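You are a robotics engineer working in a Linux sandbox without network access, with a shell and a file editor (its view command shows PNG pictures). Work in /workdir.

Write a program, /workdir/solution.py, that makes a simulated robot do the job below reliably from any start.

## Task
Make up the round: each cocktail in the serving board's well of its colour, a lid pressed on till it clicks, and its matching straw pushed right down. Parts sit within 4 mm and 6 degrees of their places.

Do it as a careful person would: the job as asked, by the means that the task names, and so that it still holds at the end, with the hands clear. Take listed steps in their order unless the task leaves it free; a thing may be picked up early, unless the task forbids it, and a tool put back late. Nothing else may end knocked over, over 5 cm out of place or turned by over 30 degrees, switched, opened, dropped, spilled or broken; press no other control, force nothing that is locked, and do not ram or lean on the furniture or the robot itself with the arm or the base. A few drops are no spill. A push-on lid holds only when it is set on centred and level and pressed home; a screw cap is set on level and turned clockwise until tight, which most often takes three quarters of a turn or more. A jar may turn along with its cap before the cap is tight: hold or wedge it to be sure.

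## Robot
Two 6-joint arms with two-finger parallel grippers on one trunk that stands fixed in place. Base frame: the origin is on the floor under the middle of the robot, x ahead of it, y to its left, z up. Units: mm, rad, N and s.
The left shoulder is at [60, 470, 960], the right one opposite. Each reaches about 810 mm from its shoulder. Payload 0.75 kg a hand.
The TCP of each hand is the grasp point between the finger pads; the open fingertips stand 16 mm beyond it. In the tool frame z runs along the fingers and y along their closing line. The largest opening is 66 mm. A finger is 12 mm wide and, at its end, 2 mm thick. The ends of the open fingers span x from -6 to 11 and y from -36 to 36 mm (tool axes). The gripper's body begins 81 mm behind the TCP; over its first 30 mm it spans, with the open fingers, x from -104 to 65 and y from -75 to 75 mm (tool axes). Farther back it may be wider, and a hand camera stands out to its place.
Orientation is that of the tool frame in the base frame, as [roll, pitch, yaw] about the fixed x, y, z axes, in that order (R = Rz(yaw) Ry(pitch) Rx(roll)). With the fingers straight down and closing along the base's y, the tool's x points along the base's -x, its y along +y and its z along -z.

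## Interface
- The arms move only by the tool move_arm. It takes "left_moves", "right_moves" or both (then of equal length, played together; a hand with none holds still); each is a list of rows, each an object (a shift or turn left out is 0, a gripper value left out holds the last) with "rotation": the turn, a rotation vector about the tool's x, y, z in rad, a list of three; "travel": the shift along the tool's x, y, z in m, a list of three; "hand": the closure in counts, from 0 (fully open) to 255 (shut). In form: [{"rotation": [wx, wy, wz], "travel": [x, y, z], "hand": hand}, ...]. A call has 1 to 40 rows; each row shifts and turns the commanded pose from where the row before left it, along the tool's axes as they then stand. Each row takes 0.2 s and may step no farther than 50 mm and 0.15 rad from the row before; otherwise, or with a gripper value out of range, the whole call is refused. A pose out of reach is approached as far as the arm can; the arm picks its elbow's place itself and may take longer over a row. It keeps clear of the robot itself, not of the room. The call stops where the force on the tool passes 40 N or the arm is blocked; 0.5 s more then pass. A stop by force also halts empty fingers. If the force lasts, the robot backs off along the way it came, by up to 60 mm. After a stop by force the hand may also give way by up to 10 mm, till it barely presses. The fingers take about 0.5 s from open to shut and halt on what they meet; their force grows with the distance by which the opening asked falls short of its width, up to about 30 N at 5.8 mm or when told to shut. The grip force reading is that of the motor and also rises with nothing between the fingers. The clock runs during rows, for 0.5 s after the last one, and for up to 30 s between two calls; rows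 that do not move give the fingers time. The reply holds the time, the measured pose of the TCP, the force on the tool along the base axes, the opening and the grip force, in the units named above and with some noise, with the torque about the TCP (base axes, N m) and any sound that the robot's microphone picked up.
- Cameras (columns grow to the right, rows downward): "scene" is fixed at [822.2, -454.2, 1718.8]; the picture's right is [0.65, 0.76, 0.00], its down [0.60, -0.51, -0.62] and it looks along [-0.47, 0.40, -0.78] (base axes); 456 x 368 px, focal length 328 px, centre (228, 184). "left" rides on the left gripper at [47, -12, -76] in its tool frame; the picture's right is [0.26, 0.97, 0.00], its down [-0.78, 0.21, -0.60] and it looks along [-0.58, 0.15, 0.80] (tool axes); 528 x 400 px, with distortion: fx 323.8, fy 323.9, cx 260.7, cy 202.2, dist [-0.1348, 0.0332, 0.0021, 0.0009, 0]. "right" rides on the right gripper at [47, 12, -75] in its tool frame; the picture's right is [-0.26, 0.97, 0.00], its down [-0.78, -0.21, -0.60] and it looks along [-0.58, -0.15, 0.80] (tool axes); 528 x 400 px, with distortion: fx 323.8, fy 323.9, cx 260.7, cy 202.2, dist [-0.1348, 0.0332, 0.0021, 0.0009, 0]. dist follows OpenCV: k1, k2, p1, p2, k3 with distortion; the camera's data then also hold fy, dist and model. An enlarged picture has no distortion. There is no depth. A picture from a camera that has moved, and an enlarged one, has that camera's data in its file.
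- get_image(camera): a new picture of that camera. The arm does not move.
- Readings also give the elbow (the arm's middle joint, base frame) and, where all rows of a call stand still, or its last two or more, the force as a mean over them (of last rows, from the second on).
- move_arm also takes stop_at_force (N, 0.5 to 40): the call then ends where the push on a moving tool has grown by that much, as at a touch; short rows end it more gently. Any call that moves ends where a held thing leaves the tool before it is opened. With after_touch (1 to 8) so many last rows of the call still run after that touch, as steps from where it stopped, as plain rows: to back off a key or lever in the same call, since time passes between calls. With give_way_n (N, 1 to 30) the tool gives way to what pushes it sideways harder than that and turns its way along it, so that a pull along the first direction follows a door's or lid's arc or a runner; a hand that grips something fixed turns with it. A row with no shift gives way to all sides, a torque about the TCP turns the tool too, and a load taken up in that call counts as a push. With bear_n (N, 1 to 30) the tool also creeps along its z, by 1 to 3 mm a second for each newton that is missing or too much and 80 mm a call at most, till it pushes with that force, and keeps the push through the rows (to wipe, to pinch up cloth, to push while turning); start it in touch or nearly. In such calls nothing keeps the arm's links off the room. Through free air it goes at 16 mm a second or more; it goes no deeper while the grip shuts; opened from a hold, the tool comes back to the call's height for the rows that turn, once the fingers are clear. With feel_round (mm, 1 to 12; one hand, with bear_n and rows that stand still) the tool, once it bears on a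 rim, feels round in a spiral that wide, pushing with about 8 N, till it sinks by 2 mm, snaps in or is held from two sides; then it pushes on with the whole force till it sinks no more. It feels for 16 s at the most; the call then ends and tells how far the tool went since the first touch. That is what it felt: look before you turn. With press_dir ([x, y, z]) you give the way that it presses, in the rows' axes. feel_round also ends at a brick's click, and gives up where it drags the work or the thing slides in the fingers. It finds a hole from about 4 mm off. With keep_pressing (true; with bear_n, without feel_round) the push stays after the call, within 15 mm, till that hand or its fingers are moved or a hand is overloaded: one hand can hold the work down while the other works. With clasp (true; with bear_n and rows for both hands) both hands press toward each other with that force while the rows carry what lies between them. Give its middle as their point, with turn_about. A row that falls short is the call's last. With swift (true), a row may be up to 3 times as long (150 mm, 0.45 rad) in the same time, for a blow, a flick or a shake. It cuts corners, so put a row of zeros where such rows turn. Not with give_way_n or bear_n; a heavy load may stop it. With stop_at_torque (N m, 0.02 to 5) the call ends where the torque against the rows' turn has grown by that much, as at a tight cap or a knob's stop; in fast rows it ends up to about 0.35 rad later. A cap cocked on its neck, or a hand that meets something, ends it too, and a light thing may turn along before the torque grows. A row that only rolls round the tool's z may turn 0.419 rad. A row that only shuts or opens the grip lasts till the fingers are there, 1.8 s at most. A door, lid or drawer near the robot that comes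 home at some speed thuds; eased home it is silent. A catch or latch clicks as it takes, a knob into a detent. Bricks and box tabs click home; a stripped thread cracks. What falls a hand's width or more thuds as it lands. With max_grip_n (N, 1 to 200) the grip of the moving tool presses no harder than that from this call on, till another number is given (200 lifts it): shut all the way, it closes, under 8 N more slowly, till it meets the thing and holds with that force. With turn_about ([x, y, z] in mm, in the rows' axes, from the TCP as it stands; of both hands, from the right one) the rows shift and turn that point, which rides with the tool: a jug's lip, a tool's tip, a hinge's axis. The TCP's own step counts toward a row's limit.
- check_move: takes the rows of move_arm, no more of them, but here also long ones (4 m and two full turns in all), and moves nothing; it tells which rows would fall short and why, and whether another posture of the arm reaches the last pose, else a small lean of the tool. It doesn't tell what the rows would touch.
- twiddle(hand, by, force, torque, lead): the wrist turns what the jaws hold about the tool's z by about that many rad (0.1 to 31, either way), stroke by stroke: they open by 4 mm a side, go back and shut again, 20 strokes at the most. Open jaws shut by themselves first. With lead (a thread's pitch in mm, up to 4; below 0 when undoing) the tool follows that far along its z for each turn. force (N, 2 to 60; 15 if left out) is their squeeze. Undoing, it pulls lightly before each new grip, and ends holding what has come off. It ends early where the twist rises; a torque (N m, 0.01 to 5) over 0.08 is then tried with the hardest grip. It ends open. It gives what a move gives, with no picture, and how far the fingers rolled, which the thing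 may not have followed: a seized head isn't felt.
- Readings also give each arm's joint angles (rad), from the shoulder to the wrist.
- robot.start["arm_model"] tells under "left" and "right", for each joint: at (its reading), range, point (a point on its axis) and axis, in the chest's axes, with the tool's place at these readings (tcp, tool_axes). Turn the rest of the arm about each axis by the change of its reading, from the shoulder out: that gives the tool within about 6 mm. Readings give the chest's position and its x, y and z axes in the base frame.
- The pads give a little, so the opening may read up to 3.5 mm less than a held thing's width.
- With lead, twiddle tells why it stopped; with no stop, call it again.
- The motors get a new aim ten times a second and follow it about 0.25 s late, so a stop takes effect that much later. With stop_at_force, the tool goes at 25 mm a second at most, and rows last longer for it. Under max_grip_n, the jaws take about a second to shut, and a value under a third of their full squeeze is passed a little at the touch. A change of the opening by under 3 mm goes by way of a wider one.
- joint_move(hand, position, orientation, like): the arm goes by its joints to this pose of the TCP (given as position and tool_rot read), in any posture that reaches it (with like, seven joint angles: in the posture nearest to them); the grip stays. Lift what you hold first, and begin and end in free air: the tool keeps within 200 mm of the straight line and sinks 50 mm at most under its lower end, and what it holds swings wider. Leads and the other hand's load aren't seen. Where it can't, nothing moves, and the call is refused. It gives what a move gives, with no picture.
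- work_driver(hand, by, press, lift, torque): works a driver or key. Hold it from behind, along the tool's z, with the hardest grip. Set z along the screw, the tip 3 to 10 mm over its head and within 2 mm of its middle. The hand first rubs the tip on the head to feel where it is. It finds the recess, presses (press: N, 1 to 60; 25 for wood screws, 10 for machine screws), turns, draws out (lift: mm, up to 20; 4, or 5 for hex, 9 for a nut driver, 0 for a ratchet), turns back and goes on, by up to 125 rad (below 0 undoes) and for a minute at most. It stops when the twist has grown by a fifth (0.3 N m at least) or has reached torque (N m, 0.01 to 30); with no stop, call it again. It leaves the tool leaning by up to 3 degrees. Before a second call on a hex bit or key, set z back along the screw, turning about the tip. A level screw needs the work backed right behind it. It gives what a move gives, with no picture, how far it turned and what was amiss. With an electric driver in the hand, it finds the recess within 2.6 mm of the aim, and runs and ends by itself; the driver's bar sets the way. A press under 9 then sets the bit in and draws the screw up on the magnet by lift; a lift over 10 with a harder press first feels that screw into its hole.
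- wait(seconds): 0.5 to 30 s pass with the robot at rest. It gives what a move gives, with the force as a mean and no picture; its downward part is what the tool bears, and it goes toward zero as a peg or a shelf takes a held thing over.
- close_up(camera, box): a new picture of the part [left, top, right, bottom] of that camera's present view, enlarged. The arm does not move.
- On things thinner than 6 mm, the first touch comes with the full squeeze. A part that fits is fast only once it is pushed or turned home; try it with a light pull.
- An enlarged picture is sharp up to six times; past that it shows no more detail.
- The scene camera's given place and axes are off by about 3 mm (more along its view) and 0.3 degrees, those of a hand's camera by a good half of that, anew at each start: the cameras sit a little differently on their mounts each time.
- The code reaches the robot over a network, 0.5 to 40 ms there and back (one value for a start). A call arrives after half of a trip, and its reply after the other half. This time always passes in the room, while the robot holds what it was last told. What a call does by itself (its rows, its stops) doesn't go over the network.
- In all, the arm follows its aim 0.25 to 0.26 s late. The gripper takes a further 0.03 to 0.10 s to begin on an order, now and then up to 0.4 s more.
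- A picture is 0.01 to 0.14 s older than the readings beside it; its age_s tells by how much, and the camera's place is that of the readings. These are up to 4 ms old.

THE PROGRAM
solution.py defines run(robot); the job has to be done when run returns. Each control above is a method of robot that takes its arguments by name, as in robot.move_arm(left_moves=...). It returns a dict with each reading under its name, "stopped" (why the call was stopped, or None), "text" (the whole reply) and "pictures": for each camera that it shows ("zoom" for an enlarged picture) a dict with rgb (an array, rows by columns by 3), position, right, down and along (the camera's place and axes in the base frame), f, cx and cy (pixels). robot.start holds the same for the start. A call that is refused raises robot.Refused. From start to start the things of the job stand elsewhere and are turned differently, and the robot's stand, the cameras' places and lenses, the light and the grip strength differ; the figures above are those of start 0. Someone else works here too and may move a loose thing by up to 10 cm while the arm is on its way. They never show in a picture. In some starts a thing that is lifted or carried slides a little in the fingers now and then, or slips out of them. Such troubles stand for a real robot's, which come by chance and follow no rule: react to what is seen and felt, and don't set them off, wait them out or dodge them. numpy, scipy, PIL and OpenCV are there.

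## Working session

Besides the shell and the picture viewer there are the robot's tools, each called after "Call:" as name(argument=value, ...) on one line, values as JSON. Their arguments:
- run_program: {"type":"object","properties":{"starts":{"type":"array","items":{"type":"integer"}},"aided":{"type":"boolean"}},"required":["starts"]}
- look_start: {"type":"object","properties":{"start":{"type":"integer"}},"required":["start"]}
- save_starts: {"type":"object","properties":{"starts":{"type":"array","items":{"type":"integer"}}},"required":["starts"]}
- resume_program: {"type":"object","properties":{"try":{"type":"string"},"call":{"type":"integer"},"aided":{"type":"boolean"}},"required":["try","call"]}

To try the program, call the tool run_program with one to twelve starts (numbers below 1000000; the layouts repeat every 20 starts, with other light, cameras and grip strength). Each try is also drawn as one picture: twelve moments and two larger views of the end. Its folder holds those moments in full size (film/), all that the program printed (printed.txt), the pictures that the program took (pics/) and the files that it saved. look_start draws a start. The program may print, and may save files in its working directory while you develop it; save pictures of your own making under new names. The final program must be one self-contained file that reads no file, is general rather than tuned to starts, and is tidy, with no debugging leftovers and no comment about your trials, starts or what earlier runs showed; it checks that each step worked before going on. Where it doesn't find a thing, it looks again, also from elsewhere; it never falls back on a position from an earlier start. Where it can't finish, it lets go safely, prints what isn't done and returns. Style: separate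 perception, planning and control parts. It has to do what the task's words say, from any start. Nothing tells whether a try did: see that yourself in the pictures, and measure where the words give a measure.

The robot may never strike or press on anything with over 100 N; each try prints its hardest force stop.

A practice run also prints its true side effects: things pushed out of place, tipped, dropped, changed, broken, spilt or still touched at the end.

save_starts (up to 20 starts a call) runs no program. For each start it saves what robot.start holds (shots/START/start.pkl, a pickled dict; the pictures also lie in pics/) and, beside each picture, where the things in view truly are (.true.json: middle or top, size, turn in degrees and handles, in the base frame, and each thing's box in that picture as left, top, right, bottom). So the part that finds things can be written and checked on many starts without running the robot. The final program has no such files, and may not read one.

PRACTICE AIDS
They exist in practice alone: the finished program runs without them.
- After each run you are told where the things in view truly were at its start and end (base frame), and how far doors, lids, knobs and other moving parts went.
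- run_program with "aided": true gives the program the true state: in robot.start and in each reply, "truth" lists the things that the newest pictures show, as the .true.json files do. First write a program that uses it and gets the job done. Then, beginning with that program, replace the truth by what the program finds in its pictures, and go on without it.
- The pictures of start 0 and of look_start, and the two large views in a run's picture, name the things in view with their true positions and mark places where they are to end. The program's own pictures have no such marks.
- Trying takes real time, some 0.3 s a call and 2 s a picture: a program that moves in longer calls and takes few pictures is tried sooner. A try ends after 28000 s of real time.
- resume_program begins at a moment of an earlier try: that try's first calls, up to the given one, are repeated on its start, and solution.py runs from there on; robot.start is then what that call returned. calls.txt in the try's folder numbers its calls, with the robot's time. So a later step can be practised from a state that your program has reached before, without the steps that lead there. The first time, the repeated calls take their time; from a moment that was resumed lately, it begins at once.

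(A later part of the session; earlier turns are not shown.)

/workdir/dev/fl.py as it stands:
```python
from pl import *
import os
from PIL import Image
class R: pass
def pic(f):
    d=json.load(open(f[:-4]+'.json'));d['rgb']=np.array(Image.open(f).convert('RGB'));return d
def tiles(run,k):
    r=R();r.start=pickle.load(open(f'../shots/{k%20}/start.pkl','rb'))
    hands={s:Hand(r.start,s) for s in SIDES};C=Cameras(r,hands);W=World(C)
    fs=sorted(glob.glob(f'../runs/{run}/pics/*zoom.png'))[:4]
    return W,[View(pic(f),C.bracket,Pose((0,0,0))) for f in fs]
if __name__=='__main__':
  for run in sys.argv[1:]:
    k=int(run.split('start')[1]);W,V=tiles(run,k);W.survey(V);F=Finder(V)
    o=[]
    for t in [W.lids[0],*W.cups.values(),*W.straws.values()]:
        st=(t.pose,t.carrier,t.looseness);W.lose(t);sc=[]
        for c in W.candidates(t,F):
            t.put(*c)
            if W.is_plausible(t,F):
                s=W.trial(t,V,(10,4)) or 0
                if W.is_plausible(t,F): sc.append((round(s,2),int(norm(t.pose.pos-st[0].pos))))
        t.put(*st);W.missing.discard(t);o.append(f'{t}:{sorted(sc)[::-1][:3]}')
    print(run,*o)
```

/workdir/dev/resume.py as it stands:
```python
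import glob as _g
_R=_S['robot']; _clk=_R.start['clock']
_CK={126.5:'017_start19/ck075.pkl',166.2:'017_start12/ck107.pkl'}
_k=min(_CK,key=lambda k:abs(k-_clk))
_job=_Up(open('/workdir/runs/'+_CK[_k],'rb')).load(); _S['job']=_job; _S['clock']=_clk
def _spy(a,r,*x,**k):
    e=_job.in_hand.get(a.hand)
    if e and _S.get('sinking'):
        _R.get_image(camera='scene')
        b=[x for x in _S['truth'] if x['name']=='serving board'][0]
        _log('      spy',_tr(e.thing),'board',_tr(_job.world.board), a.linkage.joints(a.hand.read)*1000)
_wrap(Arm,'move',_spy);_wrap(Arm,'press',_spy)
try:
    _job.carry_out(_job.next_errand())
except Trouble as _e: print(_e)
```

```bash
cd /workdir; cat src/g_control.py src/h_job.py
```

```text
# ======================================================================================
# Control: moving soft arms exactly
# ======================================================================================


class Trouble(Exception):
    """A step that did not work."""


class Arm:
    """Drives one arm. All goals are true poses; the joints' sag and friction are made up for."""

    # For each joint: how far it hangs behind its aim, how far the aim must lead before it
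    # moves (the shoulder's at full stretch), and how far it gives for each N mm.
    SAG = np.array([0.0, 0.0, 12.0, 0.0, -24.0, 0.0]) * 1e-3
    PLAY = np.array([2.2, 18.0, 5.0, 3.0, 4.3, 2.5]) * 1e-3
    GIVE = np.array([23.0, 3.8, 3.0, 40.0, 16.0, 40.0]) * 1e-6

    def __init__(self, robot, hands, side):
        self.robot, self.hands, self.side = robot, hands, side
        self.hand = hands[side]
        self.linkage = self.hand.linkage
        self.lead = np.zeros(6)
        self.push = 0.0
        self.closure = 0
        self.sounds = ""

    def __str__(self):
        return self.side + " arm"

    def play(self, joints):
        stretch = (math.sin(joints[1]) + math.sin(joints[1] + joints[2])) / 2
        return self.PLAY * [1, max(stretch, 0.3), 1, 1, 1, 1]

    def aim(self, joints, lead, push=0.0):
        """The command that holds the joints at these angles and pushes down with that force."""
        play = self.play(joints)
        strain = self.GIVE * -push * self.linkage.jacobian(joints)[2]
        return self.linkage.tool(joints + self.SAG + play * (lead - [0, 1, 0, 0, 0, 0]) + strain)

    def send(self, aims):
        """Plays the commands that follow the first one."""
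        rows = []
        for here, there in zip(aims, aims[1:]):
            step = here.step_to(there)
            parts = math.ceil(max(norm(step[:3]) / 48, norm(step[3:]) / 0.14, 1e-9))
            for part in range(parts):
                axes = here.toward(there, part / parts).rot
                rows.append({"travel": (step[:3] @ axes / parts / 1000).tolist(),
                             "rotation": (step[3:] @ axes / parts).tolist(), "hand": self.closure})
        for index in range(0, len(rows), 40):
            try:
                reply = self.robot.move_arm(**{self.side + "_moves": rows[index:index + 40]})
            except self.robot.Refused as refusal:
                raise Trouble(f"a move of the {self} was refused: {refusal}") from refusal
            for hand in self.hands.values():
                hand.note(reply)
            self.sounds += str(reply.get("heard", ""))
            if reply["stopped"] or "out of reach" in reply["text"]:
                self.push = 0.0
                raise Trouble(f"the {self} was stopped: {reply['stopped'] or 'out of reach'}")

    def move(self, *legs, pace=32.0):
        """Follows legs (a pose, or a list of poses), easing in and out of each."""
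        stops = [self.hand.read]
        joints = self.linkage.joints(stops[0])
        aims = [self.aim(joints, self.lead, self.push)]
        for leg in legs:
            stops = stops[-1:] + [self.hand.reading_at(pose) for pose in (leg if isinstance(leg, list) else [leg])]
            times = np.cumsum([0] + [self.rows_for(a, b, pace) for a, b in zip(stops, stops[1:])])
            count = math.ceil(1.5 * max(times[-1], 0.7))
            for share in np.arange(1, count + 1) / count:
                at = np.interp(share ** 2 * (3 - 2 * share) * times[-1], times, np.arange(len(times)))
                index = min(int(at), len(stops) - 2)
                last, joints = joints, self.linkage.joints(stops[index].toward(stops[index + 1], at - index))
                self.lead = np.clip(self.lead + (joints - last) / 0.0006, -1, 1)
                aims.append(self.aim(joints, self.lead, self.push))
        self.send(aims)

    def rows_for(self, here, there, pace):
        step, swing = here.step_to(there), self.linkage.joints(there) - self.linkage.joints(here)
        return max(norm(step[:3]) / pace, norm(step[3:]) / 0.1, np.abs(swing).max() / 0.2, 1e-6)

    def settle(self, goal, level=0.8, height=1.5, turn=0.8 * DEG, tries=5):
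        """Creeps up to a nearby goal until the tool is within the given bounds of it, or rests on something."""
        held_up = 0.0
        for _ in range(tries):
            miss = self.hand.pose.step_to(goal)
            good = np.array([norm(miss[:2]) < level, abs(miss[2]) < height, norm(miss[3:]) < turn])
            if good.all() or held_up > 7:
                return
            miss *= np.repeat([1, not good[1], not good[2]], [2, 1, 3]) * (1.0 if norm(miss[:3]) > 4 else 0.75)
            aim = self.hand.pose.moved(miss[:3], miss[3:])
            self.move(aim)
            held_up = max(held_up + self.hand.pose.pos[2] - aim.pos[2], 0)

    def press(self, force):
        """Brings the downward push to a force, in such a way that nothing is pushed sideways."""
        joints = self.linkage.joints(self.hand.read)
        pushes = np.linspace(self.push, force, 2 + int(abs(force - self.push) / 2.5))
        self.push = force
        self.send([self.aim(joints, self.lead, push) for push in [*pushes, force, force]])

    def open_to(self, gap):
        """Sets the fingers to an opening; 0 grips what lies between them."""
        closure = round(255 * (1 - gap / FULL_GAP))
        if closure != self.closure:
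            self.closure = closure
            self.send([self.hand.read] * 3)


# ======================================================================================
# The job
# ======================================================================================


class Job:
    PATIENCE = 16  # fresh looks at the table
    TRIES = 6      # setbacks with one thing; at every third it is put back

    def __init__(self, robot):
        self.hands = {side: Hand(robot.start, side) for side in SIDES}
        self.arms = {hand: Arm(robot, self.hands, side) for side, hand in self.hands.items()}
        self.cameras = Cameras(robot, self.hands)
        self.world = World(self.cameras)
        self.planner = Planner(self.world)
        self.sighted = set()
        self.clicked = set()  # the cups on which a lid has clicked home
        self.in_hand = {}
        self.setbacks = Counter()

    # ---------------------------------------------------------------- state of the round

    def seated(self, colour):
        cup, board = self.world.cups[colour], self.world.board
        return cup in self.world.things and cup.carrier is board and well_place(board, colour).holds(cup)

    def lid_on(self, colour):
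        """The lid that has clicked onto a colour's cup, if any."""
        cup = self.world.cups[colour]
        return next((lid for lid in self.world.lids if lid.carrier is cup and cup in self.clicked), None)

    def straw_in(self, colour):
        straw, lid = self.world.straws[colour], self.lid_on(colour)
        return bool(lid) and straw.carrier is lid and straw_place(lid).holds(straw)

    def undone(self):
        steps = (("cocktail is not in its well", self.seated), ("cocktail has no lid pressed on", self.lid_on),
                 ("straw is not pushed down", self.straw_in))
        return [f"the {colour} {text}" for text, done in steps for colour in COLOURS if not done(colour)]

    def wanted(self):
        """Step by step, what is left to do: pairs of the things that would serve and their place."""
        world = self.world
        if world.board in world.missing:
            return
        yield [([world.cups[c]], well_place(world.board, c)) for c in COLOURS if not self.seated(c)]
        loose = [lid for lid in world.lids if lid not in map(self.lid_on, COLOURS)]
        yield [([lid for lid in loose if lid.carrier is world.cups[c]] or loose, lid_place(world.cups[c]))
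               for c in COLOURS if self.seated(c) and not self.lid_on(c)]
        yield [([world.straws[c]], straw_place(self.lid_on(c))) for c in COLOURS
               if self.lid_on(c) and not self.straw_in(c)]

    def next_errand(self):
        """An errand of the earliest step that is still open, or None."""
        usable = [thing for thing in self.world.things if self.setbacks[thing] < self.TRIES]
        for step in self.wanted() if len(self.sighted) == 2 else ():
            errands = [cheapest(self.planner.bring(thing, place) for thing in things if thing in usable)
                       for things, place in step]
            errands = [errand for errand in errands if errand.cost < math.inf]
            if errands:
                return max(errands, key=self.planner.urgency)
        return None

    # ---------------------------------------------------------------- looking

    def travel(self, hand, goal):
        if norm(hand.pose.step_to(goal) * [1, 1, 1, 200, 200, 200]) > 20:
            self.arms[hand].move(*self.planner.route(hand, goal), pace=22 if hand in self.in_hand else 32)

    def make_way(self, errand):
        """Sends the idle hand to where it is out of the way and can watch."""
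        idle = self.planner.other(errand.hand)
        self.travel(idle, self.planner.post(errand))
        self.arms[idle].open_to(FULL_GAP)

    def hand_view(self, hand):
        """A picture from a hand, or None as long as it is not known where that hand truly is."""
        view = self.cameras.take(hand.side)
        if hand in self.sighted or self.world.sight_hand(view):
            self.sighted.add(hand)
            return view
        return None

    def survey(self, thorough):
        """Finds the things from the scene camera; the hands' cameras help if it misses any, or to be thorough."""
        free = [hand for hand in self.hands.values() if hand not in self.in_hand]
        for hand in sorted(free, key=lambda hand: abs(hand.pose.pos[1])):
            self.travel(hand, self.planner.rest(hand))
            self.arms[hand].open_to(FULL_GAP)
        views = self.cameras.tiles()
        self.world.survey(views)
        if len(self.sighted) < 2:
            self.world.reconcile(views + [view for view in map(self.hand_view, free) if view])
        else:
            self.world.look(views)
        for hand in free:
            for pose in self.planner.lookouts(hand):
                if thorough or self.world.missing or hand not in self.sighted:
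                    self.travel(hand, pose)
                    view = self.hand_view(hand)
                    if view and self.world.look([view]):
                        self.world.survey([view])
            self.travel(hand, self.planner.rest(hand))

    def watch(self, thing, place, support=None):
        """Measures a thing and its place from all three cameras."""
        ends = np.array([place.pose.apply(UP * place.depth), thing.pose.pos, thing.pose.apply(UP * thing.height)])
        centre, radius = (ends.min(0) + ends.max(0)) / 2, norm(np.ptp(ends, axis=0)) / 2 + 45
        views = [self.cameras.enlarge("scene", centre, radius)]
        views += [self.cameras.enlarge(side, centre, radius) if norm(hand.pose.pos - centre) > 170
                  else self.cameras.take(side) for side, hand in self.hands.items()]
        if not self.world.look(views, thing, support):
            raise Trouble(f"the {thing} or its place is not where it should be")

    def find_again(self, thing, hand, with_neighbours):
        """Measures a thing from the hand that is about to grip it."""
        views = [self.cameras.take(hand.side)]
        if not self.world.look(views, thing):
            if not self.world.is_held(thing):
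                self.world.refute(thing)
            raise Trouble(f"the {thing} is not where it was")
        for other in self.world.moved_things(views) if with_neighbours else ():
            self.world.lose(other)
            raise Trouble(f"the {other} near the {thing} is not where it was")

    # ---------------------------------------------------------------- handling

    def pick(self, errand):
        hand, thing, hold, arm = errand.hand, errand.thing, errand.hold, self.arms[errand.hand]
        grasp, giver = thing.pose.inverse() @ errand.take, self.arms.get(thing.carrier)
        arm.open_to(hold.opening)
        self.travel(hand, backed_off(errand.take))
        for distance, level, height in ((STANDOFF, 1.5, 3.0), (0.0, 1.0, 2.0)):
            self.find_again(thing, hand, with_neighbours=distance > 0 and self.setbacks[thing] < 3)
            arm.settle(backed_off(thing.pose @ grasp, distance), level, height, 1.5 * DEG)
            if distance:
                arm.move(thing.pose @ grasp, pace=14)
        arm.open_to(0)
        if not hold.width - 5 < hand.gap < hold.width + 4:
            raise Trouble(f"the {thing} was not gripped")
        thing.put(thing.pose, hand, HELD)
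        self.in_hand[hand] = errand
        if giver:
            del self.in_hand[giver.hand]
            giver.open_to(hold.opening)
            giver.move(self.planner.within_reach(giver.hand, backed_off(giver.hand.pose, 1.5 * STANDOFF)), pace=14)
        elif not errand.place.guides(thing):
            arm.move(hand.pose.moved(UP * LIFT), pace=14)

    def check_grip(self, errand):
        """Makes sure that the thing is still held, and notes where along it the pinch now is."""
        if errand.hold.is_empty(errand.hand.gap):
            raise Trouble(f"the {errand.thing} slipped out of the fingers")
        errand.hold = replace(errand.hold, height=errand.thing.seat.local(errand.hold.pinch)[2])

    def carry(self, errand):
        """Takes the held thing to high over its place, upright."""
        hand, thing, place = errand.hand, errand.thing, errand.place
        _, pose = self.planner.delivery(errand)
        if pose is None:
            raise Trouble(f"the {self.arms[hand]} cannot bring the {thing} to its place")
        over = Pose(place.pose.apply(UP * (place.entry + 5)), pose.rot) @ thing.seat.inverse()
        self.arms[hand].move(*self.planner.route(hand, over)[:-1], pace=22)

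    def line_up(self, errand):
        """Brings the held thing right over its place, however it has shifted between the fingers."""
        thing, place, arm = errand.thing, errand.place, self.arms[errand.hand]
        self.carry(errand)
        for _ in range(6):
            self.check_grip(errand)
            self.watch(thing, place, place.carrier)
            aside, above = place.miss(thing)
            askew = norm(thing.pose.axis - place.pose.axis)
            if place.in_air or (aside < 3 and above < place.entry + 8 and askew < 2 * DEG):
                return
            if askew > 6 * DEG:
                self.check_grip(errand)
                self.carry(errand)
            else:
                heights = np.clip(above, place.entry, place.entry + 20), place.entry + 3
                arm.move(*map(errand.tool_over, heights), pace=14)
                arm.settle(errand.tool_over(place.entry + 2), 1.5, 3.0, 1.2 * DEG)
        raise Trouble(f"the {thing} could not be lined up")

    def feed(self, errand):
        """Lowers the lined-up thing in short steps until it has entered its place or is held up."""
        hand, thing, place = errand.hand, errand.thing, errand.place
        held_up = 0.0
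        for leeway in np.linspace(0.8, 2.4, 18):
            aside, above = place.miss(thing)
            if above < max(place.depth - 4, 4) or held_up > 7:
                break
            height = place.depth + 3.5 if aside > leeway and 0 < above - place.depth < 5 else above - 3
            shift = (place.pose.apply(UP * height) - thing.pose.pos) * [0.6, 0.6, 1]
            turn = 0.3 * turn_between(thing.pose.axis, place.pose.axis)
            self.arms[hand].move(hand.pose.moved(shift, turn, thing.pose.pos), pace=3)
            held_up = max(held_up + place.miss(thing)[1] - height, 0)

    def enter(self, errand):
        """Feeds the lined-up thing into its place; tells whether it went in."""
        thing, place = errand.thing, errand.place
        self.feed(errand)
        if place.depth < 10:
            return place.miss(thing)[1] < place.depth + 4
        self.watch(thing, place, place.carrier)
        return place.guides(thing)

    def is_home(self, errand):
        if isinstance(errand.place.carrier, Cup):
            return "snap" in self.arms[errand.hand].sounds
        aside, above = errand.place.miss(errand.thing)
        return aside < 5 and above < errand.place.short_by(errand.hold) + 3.5

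    def sink(self, errand):
        """Lowers a thing that has entered its place and presses it home; tells whether it got there."""
        thing, place, arm = errand.thing, errand.place, self.arms[errand.hand]
        self.check_grip(errand)
        short_by = place.short_by(errand.hold)
        for height in (place.depth - 25, short_by + 2):
            if short_by + 2 <= height < place.miss(thing)[1] - 2:
                arm.move(errand.tool_over(height), pace=9)
                if place.miss(thing)[1] > height + 6:
                    return False
        if short_by:
            return True
        click = isinstance(place.carrier, Cup)
        for force in (2.0, 4.0, 6.0, 9.0) + (13.0, 18.0) * click:
            aside = flat(errand.tool_over(0).pos - errand.hand.pose.pos)
            if click and norm(aside) > 1.2 and not self.is_home(errand):
                arm.move(errand.hand.pose.moved(0.8 * aside))
            arm.press(force)
            if self.is_home(errand) and (click or place.miss(thing)[1] < 1.2) and (force > 2 or not place.carrier):
                break
        home = self.is_home(errand)
        arm.press(0.0)
        return home

    def withdraw(self, errand):
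        """Lifts a held thing straight up if it is in or at its place."""
        aside, above = errand.place.miss(errand.thing)
        if aside < 30 and above < errand.place.entry:
            self.arms[errand.hand].move(errand.hand.pose.moved(UP * (errand.place.entry + 8 - above)), pace=9)

    def release(self, errand, pose, carrier):
        """Lets go of a thing, which comes to rest at a pose on a carrier, and backs off."""
        arm = self.arms[errand.hand]
        errand.thing.put(pose, carrier, SEATED if carrier else STANDING)
        del self.in_hand[errand.hand]
        arm.open_to(errand.hold.opening)
        arm.move(backed_off(errand.hand.pose), pace=14)

    def leave_at_place(self, errand):
        thing, place = errand.thing, errand.place
        if isinstance(place.carrier, Cup):
            self.clicked.add(place.carrier)
        off = np.clip(flat(place.pose.local(thing.pose.pos)), -1, 1)
        self.release(errand, place.pose @ Pose(off), place.carrier)

    def deliver(self, errand):
        thing, place, arm = errand.thing, errand.place, self.arms[errand.hand]
        for _ in range(3):
            arm.sounds = ""
            if not place.guides(thing):
                self.line_up(errand)
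            if (place.guides(thing) or self.enter(errand)) and self.sink(errand):
                self.check_grip(errand)
                self.leave_at_place(errand)
                self.watch(thing, place)
                if place is errand.goal and not place.holds(thing):
                    raise Trouble(f"the {thing} did not come to rest in its place")
                return
            self.withdraw(errand)
        raise Trouble(f"the {thing} does not go home")

    def carry_out(self, errand):
        """Does an errand, and the other hand's part after it if it ends at a station."""
        thing, giving = errand.thing, isinstance(errand.thing.carrier, Hand)
        try:
            if errand.hand not in self.in_hand:
                if not giving:
                    self.make_way(errand)
                self.pick(errand)
            if giving:
                self.make_way(errand)
            if errand.place.in_air:
                self.line_up(errand)
            else:
                self.deliver(errand)
            onward = errand.place is not errand.goal and self.planner.errand(
                self.planner.other(errand.hand), thing, errand.goal)
            if onward and onward.cost == math.inf:
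                raise Trouble(f"the {thing} cannot be taken over")
        except Trouble:
            self.setbacks[thing] += 1
            self.planner.discourage(errand)
            raise
        if onward:
            self.carry_out(onward)

    def put_back(self, errand):
        """Frees a hand: sets its thing down at a free place, by feel if it does not go by sight."""
        hand, arm = errand.hand, self.arms[errand.hand]
        errand.place = self.planner.refuge(errand)
        with suppress(Trouble):
            self.deliver(errand)
        if hand in self.in_hand:
            self.carry(errand)
            arm.move(errand.tool_over(errand.place.entry + CUP_SLIP), pace=14)
            self.feed(errand)
            self.leave_at_place(errand)
            self.world.lose(errand.thing)

    # ---------------------------------------------------------------- the whole

    def regroup(self):
        """After a trouble: takes stock of what the hands hold, and gets them clear of the things."""
        for hand, arm in self.arms.items():
            arm.press(0.0)
            errand = self.in_hand.get(hand)
            if errand and errand.hold.is_empty(hand.gap):
                del self.in_hand[hand]
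                self.world.lose(errand.thing)
            elif errand and not errand.place.in_air and self.is_home(errand):
                self.leave_at_place(errand)
            elif errand:
                self.withdraw(errand)
            if hand not in self.in_hand and self.planner.clearance(hand.balls) < 20:
                arm.open_to(max(hand.gap, min(hand.gap + 15, FULL_GAP) if arm.closure == 255 else 0))
                arm.move(backed_off(hand.pose), pace=14)

    def work(self):
        """Does all that can be done from what is known; tells whether there was anything."""
        busy = bool(self.in_hand)
        for errand in list(self.in_hand.values()):
            if self.setbacks[errand.thing] % 3 == 0 or self.planner.delivery(errand)[0] == math.inf:
                self.put_back(errand)
                return True
            self.carry_out(errand)
        while errand := self.next_errand():
            self.carry_out(errand)
            busy = True
        return busy

    def make_round(self):
        """Works until a fresh look finds the round made up, or two in a row find nothing that can be done."""
        idle = 0
        for _ in range(self.PATIENCE):
            try:
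                self.regroup()
                self.survey(thorough=idle > 0)
                idle = 0 if self.work() else idle + 1
                if idle > bool(self.undone()):
                    return
            except Trouble as trouble:
                print("Trouble:", trouble)

    def let_go(self):
        for hand, arm in self.arms.items():
            try:
                if hand in self.in_hand:
                    self.put_back(self.in_hand[hand])
                self.travel(hand, self.planner.rest(hand))
            except Trouble as trouble:
                print("Trouble:", trouble)


def run(robot):
    job = Job(robot)
    job.make_round()
    job.let_go()
    for line in job.undone():
        print("Not done:", line)
```

```bash
cd /workdir; cat dev/st.py; cat dev/sum.sh; cat dev/build.sh; cat dev/mk.sh; ls runs | wc -l; df -h /workdir | tail -1
```

```text
from fl import *
for run in sys.argv[1:]:
    C,V=tiles(run,int(run.split('start')[1])%20)
    W=World(C) if isinstance(C,Cameras) else C
    F=Finder(V)
    for t in W.all[:2]: W.seek(t,F)
    for t in W.straws.values():
        o=[]
        for pose,carrier,loose in W.candidates(t,F):
            t.put(pose,carrier,loose);l0=max(map(t.likeness,V));s=W.trial(t,V,(10,4)) or 0;l=max(map(t.likeness,V))
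            if max(s,l,l0)>.3:o.append(f"{'S' if carrier else 'L'} l0={l0:.2f} s={s:.2f} l={l:.2f} ok={W.is_plausible(t)} d={(t.pose.pos-pose.pos).round()} ln={t.pose.lean/DEG:.0f}")
        print(run,t,*o,sep=' | ');t.put(Pose((0,0,0)),None,STANDING);W.seek(t,F)
#!/bin/bash
for d in /workdir/runs/$1_start*; do echo "== $(basename $d) $(tail -1 $d/log.txt)"; grep -E "TROUBLE|FAULT|FAILED|sunk False|entered False|try_seats|slide|seek|PUT BACK|missing \['" $d/log.txt | cut -c1-170 | head -${2:-12}; done
#!/bin/bash
cd /workdir; cat src/[a-z]_*.py > dev/sol.py
#!/bin/bash
cd /workdir; dev/build.sh; cat dev/sol.py dev/debug.py > solution.py; cd /tmp; python -c "import sys;sys.path.insert(0,'/workdir');import solution"; date
93
/dev/vda        252G  5.6G   76G   7% /
```

```bash
cd /workdir; cat dev/debug.py; cat dev/fault.py; cat dev/mkf.sh
```

```text
# ---- development hooks (not part of the final program)
import time as _t, pickle as _p
np.set_printoptions(precision=1,suppress=True,linewidth=200)
_S={'n':0,'truth':None,'clock':0,'log':open('log.txt','w'),'pics':0}
def _log(*a): print(f"{_S['clock']:6.1f}",*a,file=_S['log'],flush=True)
def _draw(fit,view):
    im=view.rgb.copy()
    for s in fit.sights([view]):
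        m,c=s.measure(3)
        for p,a,b in zip(s.pixels,m,c):
            cv2.circle(im,tuple(int(v*16) for v in p-8/16),12,(0,255,0) if abs(a)<1.5 and b>.3 else (255,0,255),-1,cv2.LINE_AA,4)
    return im
def _save(fit,views):
    H=max(v.rgb.shape[0] for v in views)
    im=np.hstack([np.pad(_draw(fit,v),((0,H-v.rgb.shape[0]),(0,0),(0,0))) for v in views])
    cv2.imwrite(f"f{_S['n']:03}.jpg",im[...,::-1],[1,88]);_S['n']+=1
def _tr(t):
    c=t.pose.apply(UP*t.height/2);o=f"{t} {c} ln{t.pose.lean/DEG:.1f}"
    key={Cup:f'{t.colour} cocktail',Lid:'cup lid',Straw:f'{t.colour} straw',Board:'serving board',Stand:'straw stand'}[type(t)]
    x=[x for x in _S['truth'] or [] if x['name']==key]
    if x:x=min(x,key=lambda x:norm(c-x['centre']));o+=f" T{x['centre']-c}/{x['tilt']}"
    return o
def _wrap(cls,name,after):
    f=getattr(cls,name)
    def g(self,*a,**k):
        r=f(self,*a,**k);after(self,r,*a,**k);return r
    setattr(cls,name,g)
def _before(cls,name,before):
    f=getattr(cls,name)
    def g(self,*a,**k):
        before(self,*a,**k);return f(self,*a,**k)
    setattr(cls,name,g)
def _look(w,r,views,thing=None,support=None):
    f=w.fit(views);m=[(str(t),*f.match([t])) for t in w.things if t not in(thing,support)]
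    _log(f" look f{_S['n']}",'ok' if r else 'FAILED',*[_tr(t)+' m'+','.join('%.2f/%d'%f.match([t],[v]) for v in views) for t in (thing,support) if t],*['[%s %.2f/%d]'%x for x in m if x[1]<.4 and x[2]>=40]);_save(f,views)
_wrap(World,'look',_look)
_wrap(World,'slide',lambda w,r,s,v:r and _log('  slide',r))
def _survey(w,r,views,**k):
    f=w.fit(views);_log(f" survey f{_S['n']} missing",[str(t) for t in w.missing],' '.join('%.2f'%f.match([t])[0] for t in w.things));_save(f,views)
_wrap(World,'survey',_survey);_wrap(World,'reconcile',_survey)
_wrap(World,'sight_hand',lambda w,r,v:(_log(f" sight f{_S['n']}",r,v.mount.side,v.mount.read.step_to(v.mount.pose)*[1,1,1,57,57,57],'%.2f/%d'%w.fit([v]).match()),_save(w.fit([v]),[v])))
_before(Job,'pick',lambda j,e:_log('PICK',e.hand.side,e.thing,f'cost {e.cost:.1f} tilt {180-e.take.lean/DEG:.0f} az {azimuth_of(e.take)/DEG:.0f} h {e.hold.height}','to',e.place.carrier,e.place.pose.pos,e.place is e.goal))
_before(Job,'enter',lambda j,e:_log('  enter from',e.place.pose.local(e.thing.pose.pos),'gap',e.hand.gap,'pinch %.1f'%e.hold.height))
_wrap(Job,'enter',lambda j,r,e:_log('  entered',r,e.place.pose.local(e.thing.pose.pos)))
_ts=World.try_seats
def _try(w,t,f,seats):
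    a=t.seat;m=f.match([t])[0];_ts(w,t,f,seats);_log('  try_seats',len(seats),t,'%.2f -> %.2f'%(m,f.match([t])[0]),(a.inverse()@t.seat).pos,a.step_to(t.seat)[3:]/DEG)
World.try_seats=_try
_wrap(Job,'sink',lambda j,r,e:_log('  sunk',r,e.place.pose.local(e.thing.pose.pos),j.arms[e.hand].sounds))
_wrap(Job,'deliver',lambda j,r,e:_log('  placed',e.place.pose.local(e.thing.pose.pos),'holds',e.place.holds(e.thing)))
_before(Job,'put_back',lambda j,e:_log('PUT BACK',e.thing))
_wrap(Job,'regroup',lambda j,r:_log('REGROUP',[str(e.thing) for e in j.in_hand.values()]))
def _pr(a,r,f):
    e=_S['job'].in_hand.get(a.hand)
    if e:_log(f'   press {f}',e.place.pose.local(e.thing.pose.pos),np.array(_S['last'].get(a.side+'_mean force',0)))
_wrap(Arm,'press',_pr)
_before(Job,'make_round',lambda j:_S.update(job=j))
_ti=Trouble.__init__
def _tinit(self,*a): Exception.__init__(self,*a);_log('TROUBLE',*a)
Trouble.__init__=_tinit
def _mv(a,r,*x,**k):
    e=_S['job'].in_hand.get(a.hand)
    if e and _S.get('sinking'):_log('   moved',e.place.pose.local(e.thing.pose.pos),np.array(_S['last'].get(a.side+'_ft_force',0)))
_wrap(Arm,'move',_mv)
_before(Job,'enter',lambda *a:_S.update(sinking=1));_wrap(Job,'enter',lambda j,r,e:_S.update(sinking=r));_wrap(Job,'sink',lambda *a:_S.update(sinking=0))
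_wrap(World,'seek',lambda w,r,t,*a:_S['clock']>30 and _log('  seek',_tr(t),'on',t.carrier,'MISSING' if t in w.missing else ''))
class _Pk(_p.Pickler):
    def persistent_id(s,o):
        if isinstance(o,type) and globals().get(o.__name__) is o and o.__module__==__name__: return o.__name__
        if isinstance(o,_Robot): return '_robot'
class _Up(_p.Unpickler):
    def persistent_load(s,k): return _S['robot'] if k=='_robot' else globals()[k]
def _ckpt(j,*a):
    for v in j.cameras.whole.values(): v.rgb=v.lab=v.screen=None;v._slopes={};v._tints={}
    with open(f"ck{_S['calls']:03}.pkl",'wb') as f:_Pk(f).dump(j)
_before(Job,'carry_out',_ckpt);_before(Job,'regroup',lambda j:_S['calls'] and _ckpt(j))
_S['calls']=0
class _Robot:
    def __init__(s,r): s.r=r;s.start=r.start;s.Refused=r.Refused
    def __getattr__(s,name):
        def g(**k):
            _S['calls']+=1;r=getattr(s.r,name)(**k)
            if r.get('truth') and r.get('pictures'):_S['truth']=r['truth']
            _S['clock']=r.get('clock',_S['clock']);_S['pics']+=bool(r.get('pictures'))
            x=[l for l in r['text'].split('\n') if l.strip() and not l.startswith(('clock','left_','right_','chest')) and 'joints allow' not in l] if name=='move_arm' else []
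            if name=='move_arm':_S['last']=r
            if x:_log('   TEXT',x)
            return r
        return g
_run=run
def run(robot):
    t=_t.time();c=_t.process_time();R=_S['robot']=_Robot(robot)
    try:
        if robot.start.get('clock',0)>1: exec(open('/workdir/dev/resume.py').read(),globals())
        else:_run(R)
    finally:_log(f"END real {_t.time()-t:.0f} cpu {_t.process_time()-c:.0f} pics {_S['pics']}")

# ---- fault injection (development only)
_F={'todo':None,'armed':None}
FAULT_KINDS=__KINDS__; FAULT_COLOURS=__COLOURS__
_w0=Job.wanted
def _wanted(j):
    for step in _w0(j):
        yield [(t,p) for t,p in step if (t[0].colour if t and t[0].colour else p.carrier.colour) in _F['colours']]
Job.wanted=_wanted
_u0=Job.undone
Job.undone=lambda j:[l for l in _u0(j) if l.split()[1] in _F['colours']]
def _arm(j,e):
    k=type(e.thing).__name__
    if k in _F['todo'] and e.place is e.goal or k in _F['todo'] and _F['rng'].random()<.5:
        _F['todo'].remove(k);_F['armed']=(e,_F['rng'].uniform(.15,.7) if k=='Straw' else _F['rng'].random() if _F['rng'].random()<.6 else 0.0)
_before(Job,'carry',_arm)
_ga=_Robot.__getattr__
def _getattr(s,name):
    g=_ga(s,name)
    if _F['todo'] is None:
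        _F['rng']=np.random.default_rng(int(abs(s.start['left_position'][0])*10+abs(s.start['right_position'][1])*100)+__SEED__)
        _F['todo']=list(FAULT_KINDS);_F['colours']=[str(c) for c in _F['rng'].permutation(COLOURS)[:FAULT_COLOURS]]
    if name!='move_arm' or not _F['armed']: return g
    def h(**k):
        (e,share),(key,rows),_F['armed']=_F['armed'],*k.items(),None
        n=int(share*len(rows));still=lambda c:dict(travel=[0,0,0],rotation=[0,0,0],hand=c)
        if n:g(**{key:rows[:n]})
        gap=e.hold.width+10
        r=g(**{key:[still(round(255*max(1-gap/66,0)))]*3+[still(255)]*4})
        _log('FAULT dropped',e.thing,'share %.2f'%share,'at',r[e.hand.side+'_position'],'gap',r[e.hand.side+'_finger_gap'])
        return dict(r,stopped='the held thing left the tool')
    return h
_Robot.__getattr__=_getattr
#!/bin/bash
# mkf.sh "['Cup','Lid','Straw']" ncolours seed
/workdir/dev/mk.sh; sed "s/__KINDS__/$1/; s/__COLOURS__/$2/; s/__SEED__/${3:-0}/" /workdir/dev/fault.py >> /workdir/solution.py
```

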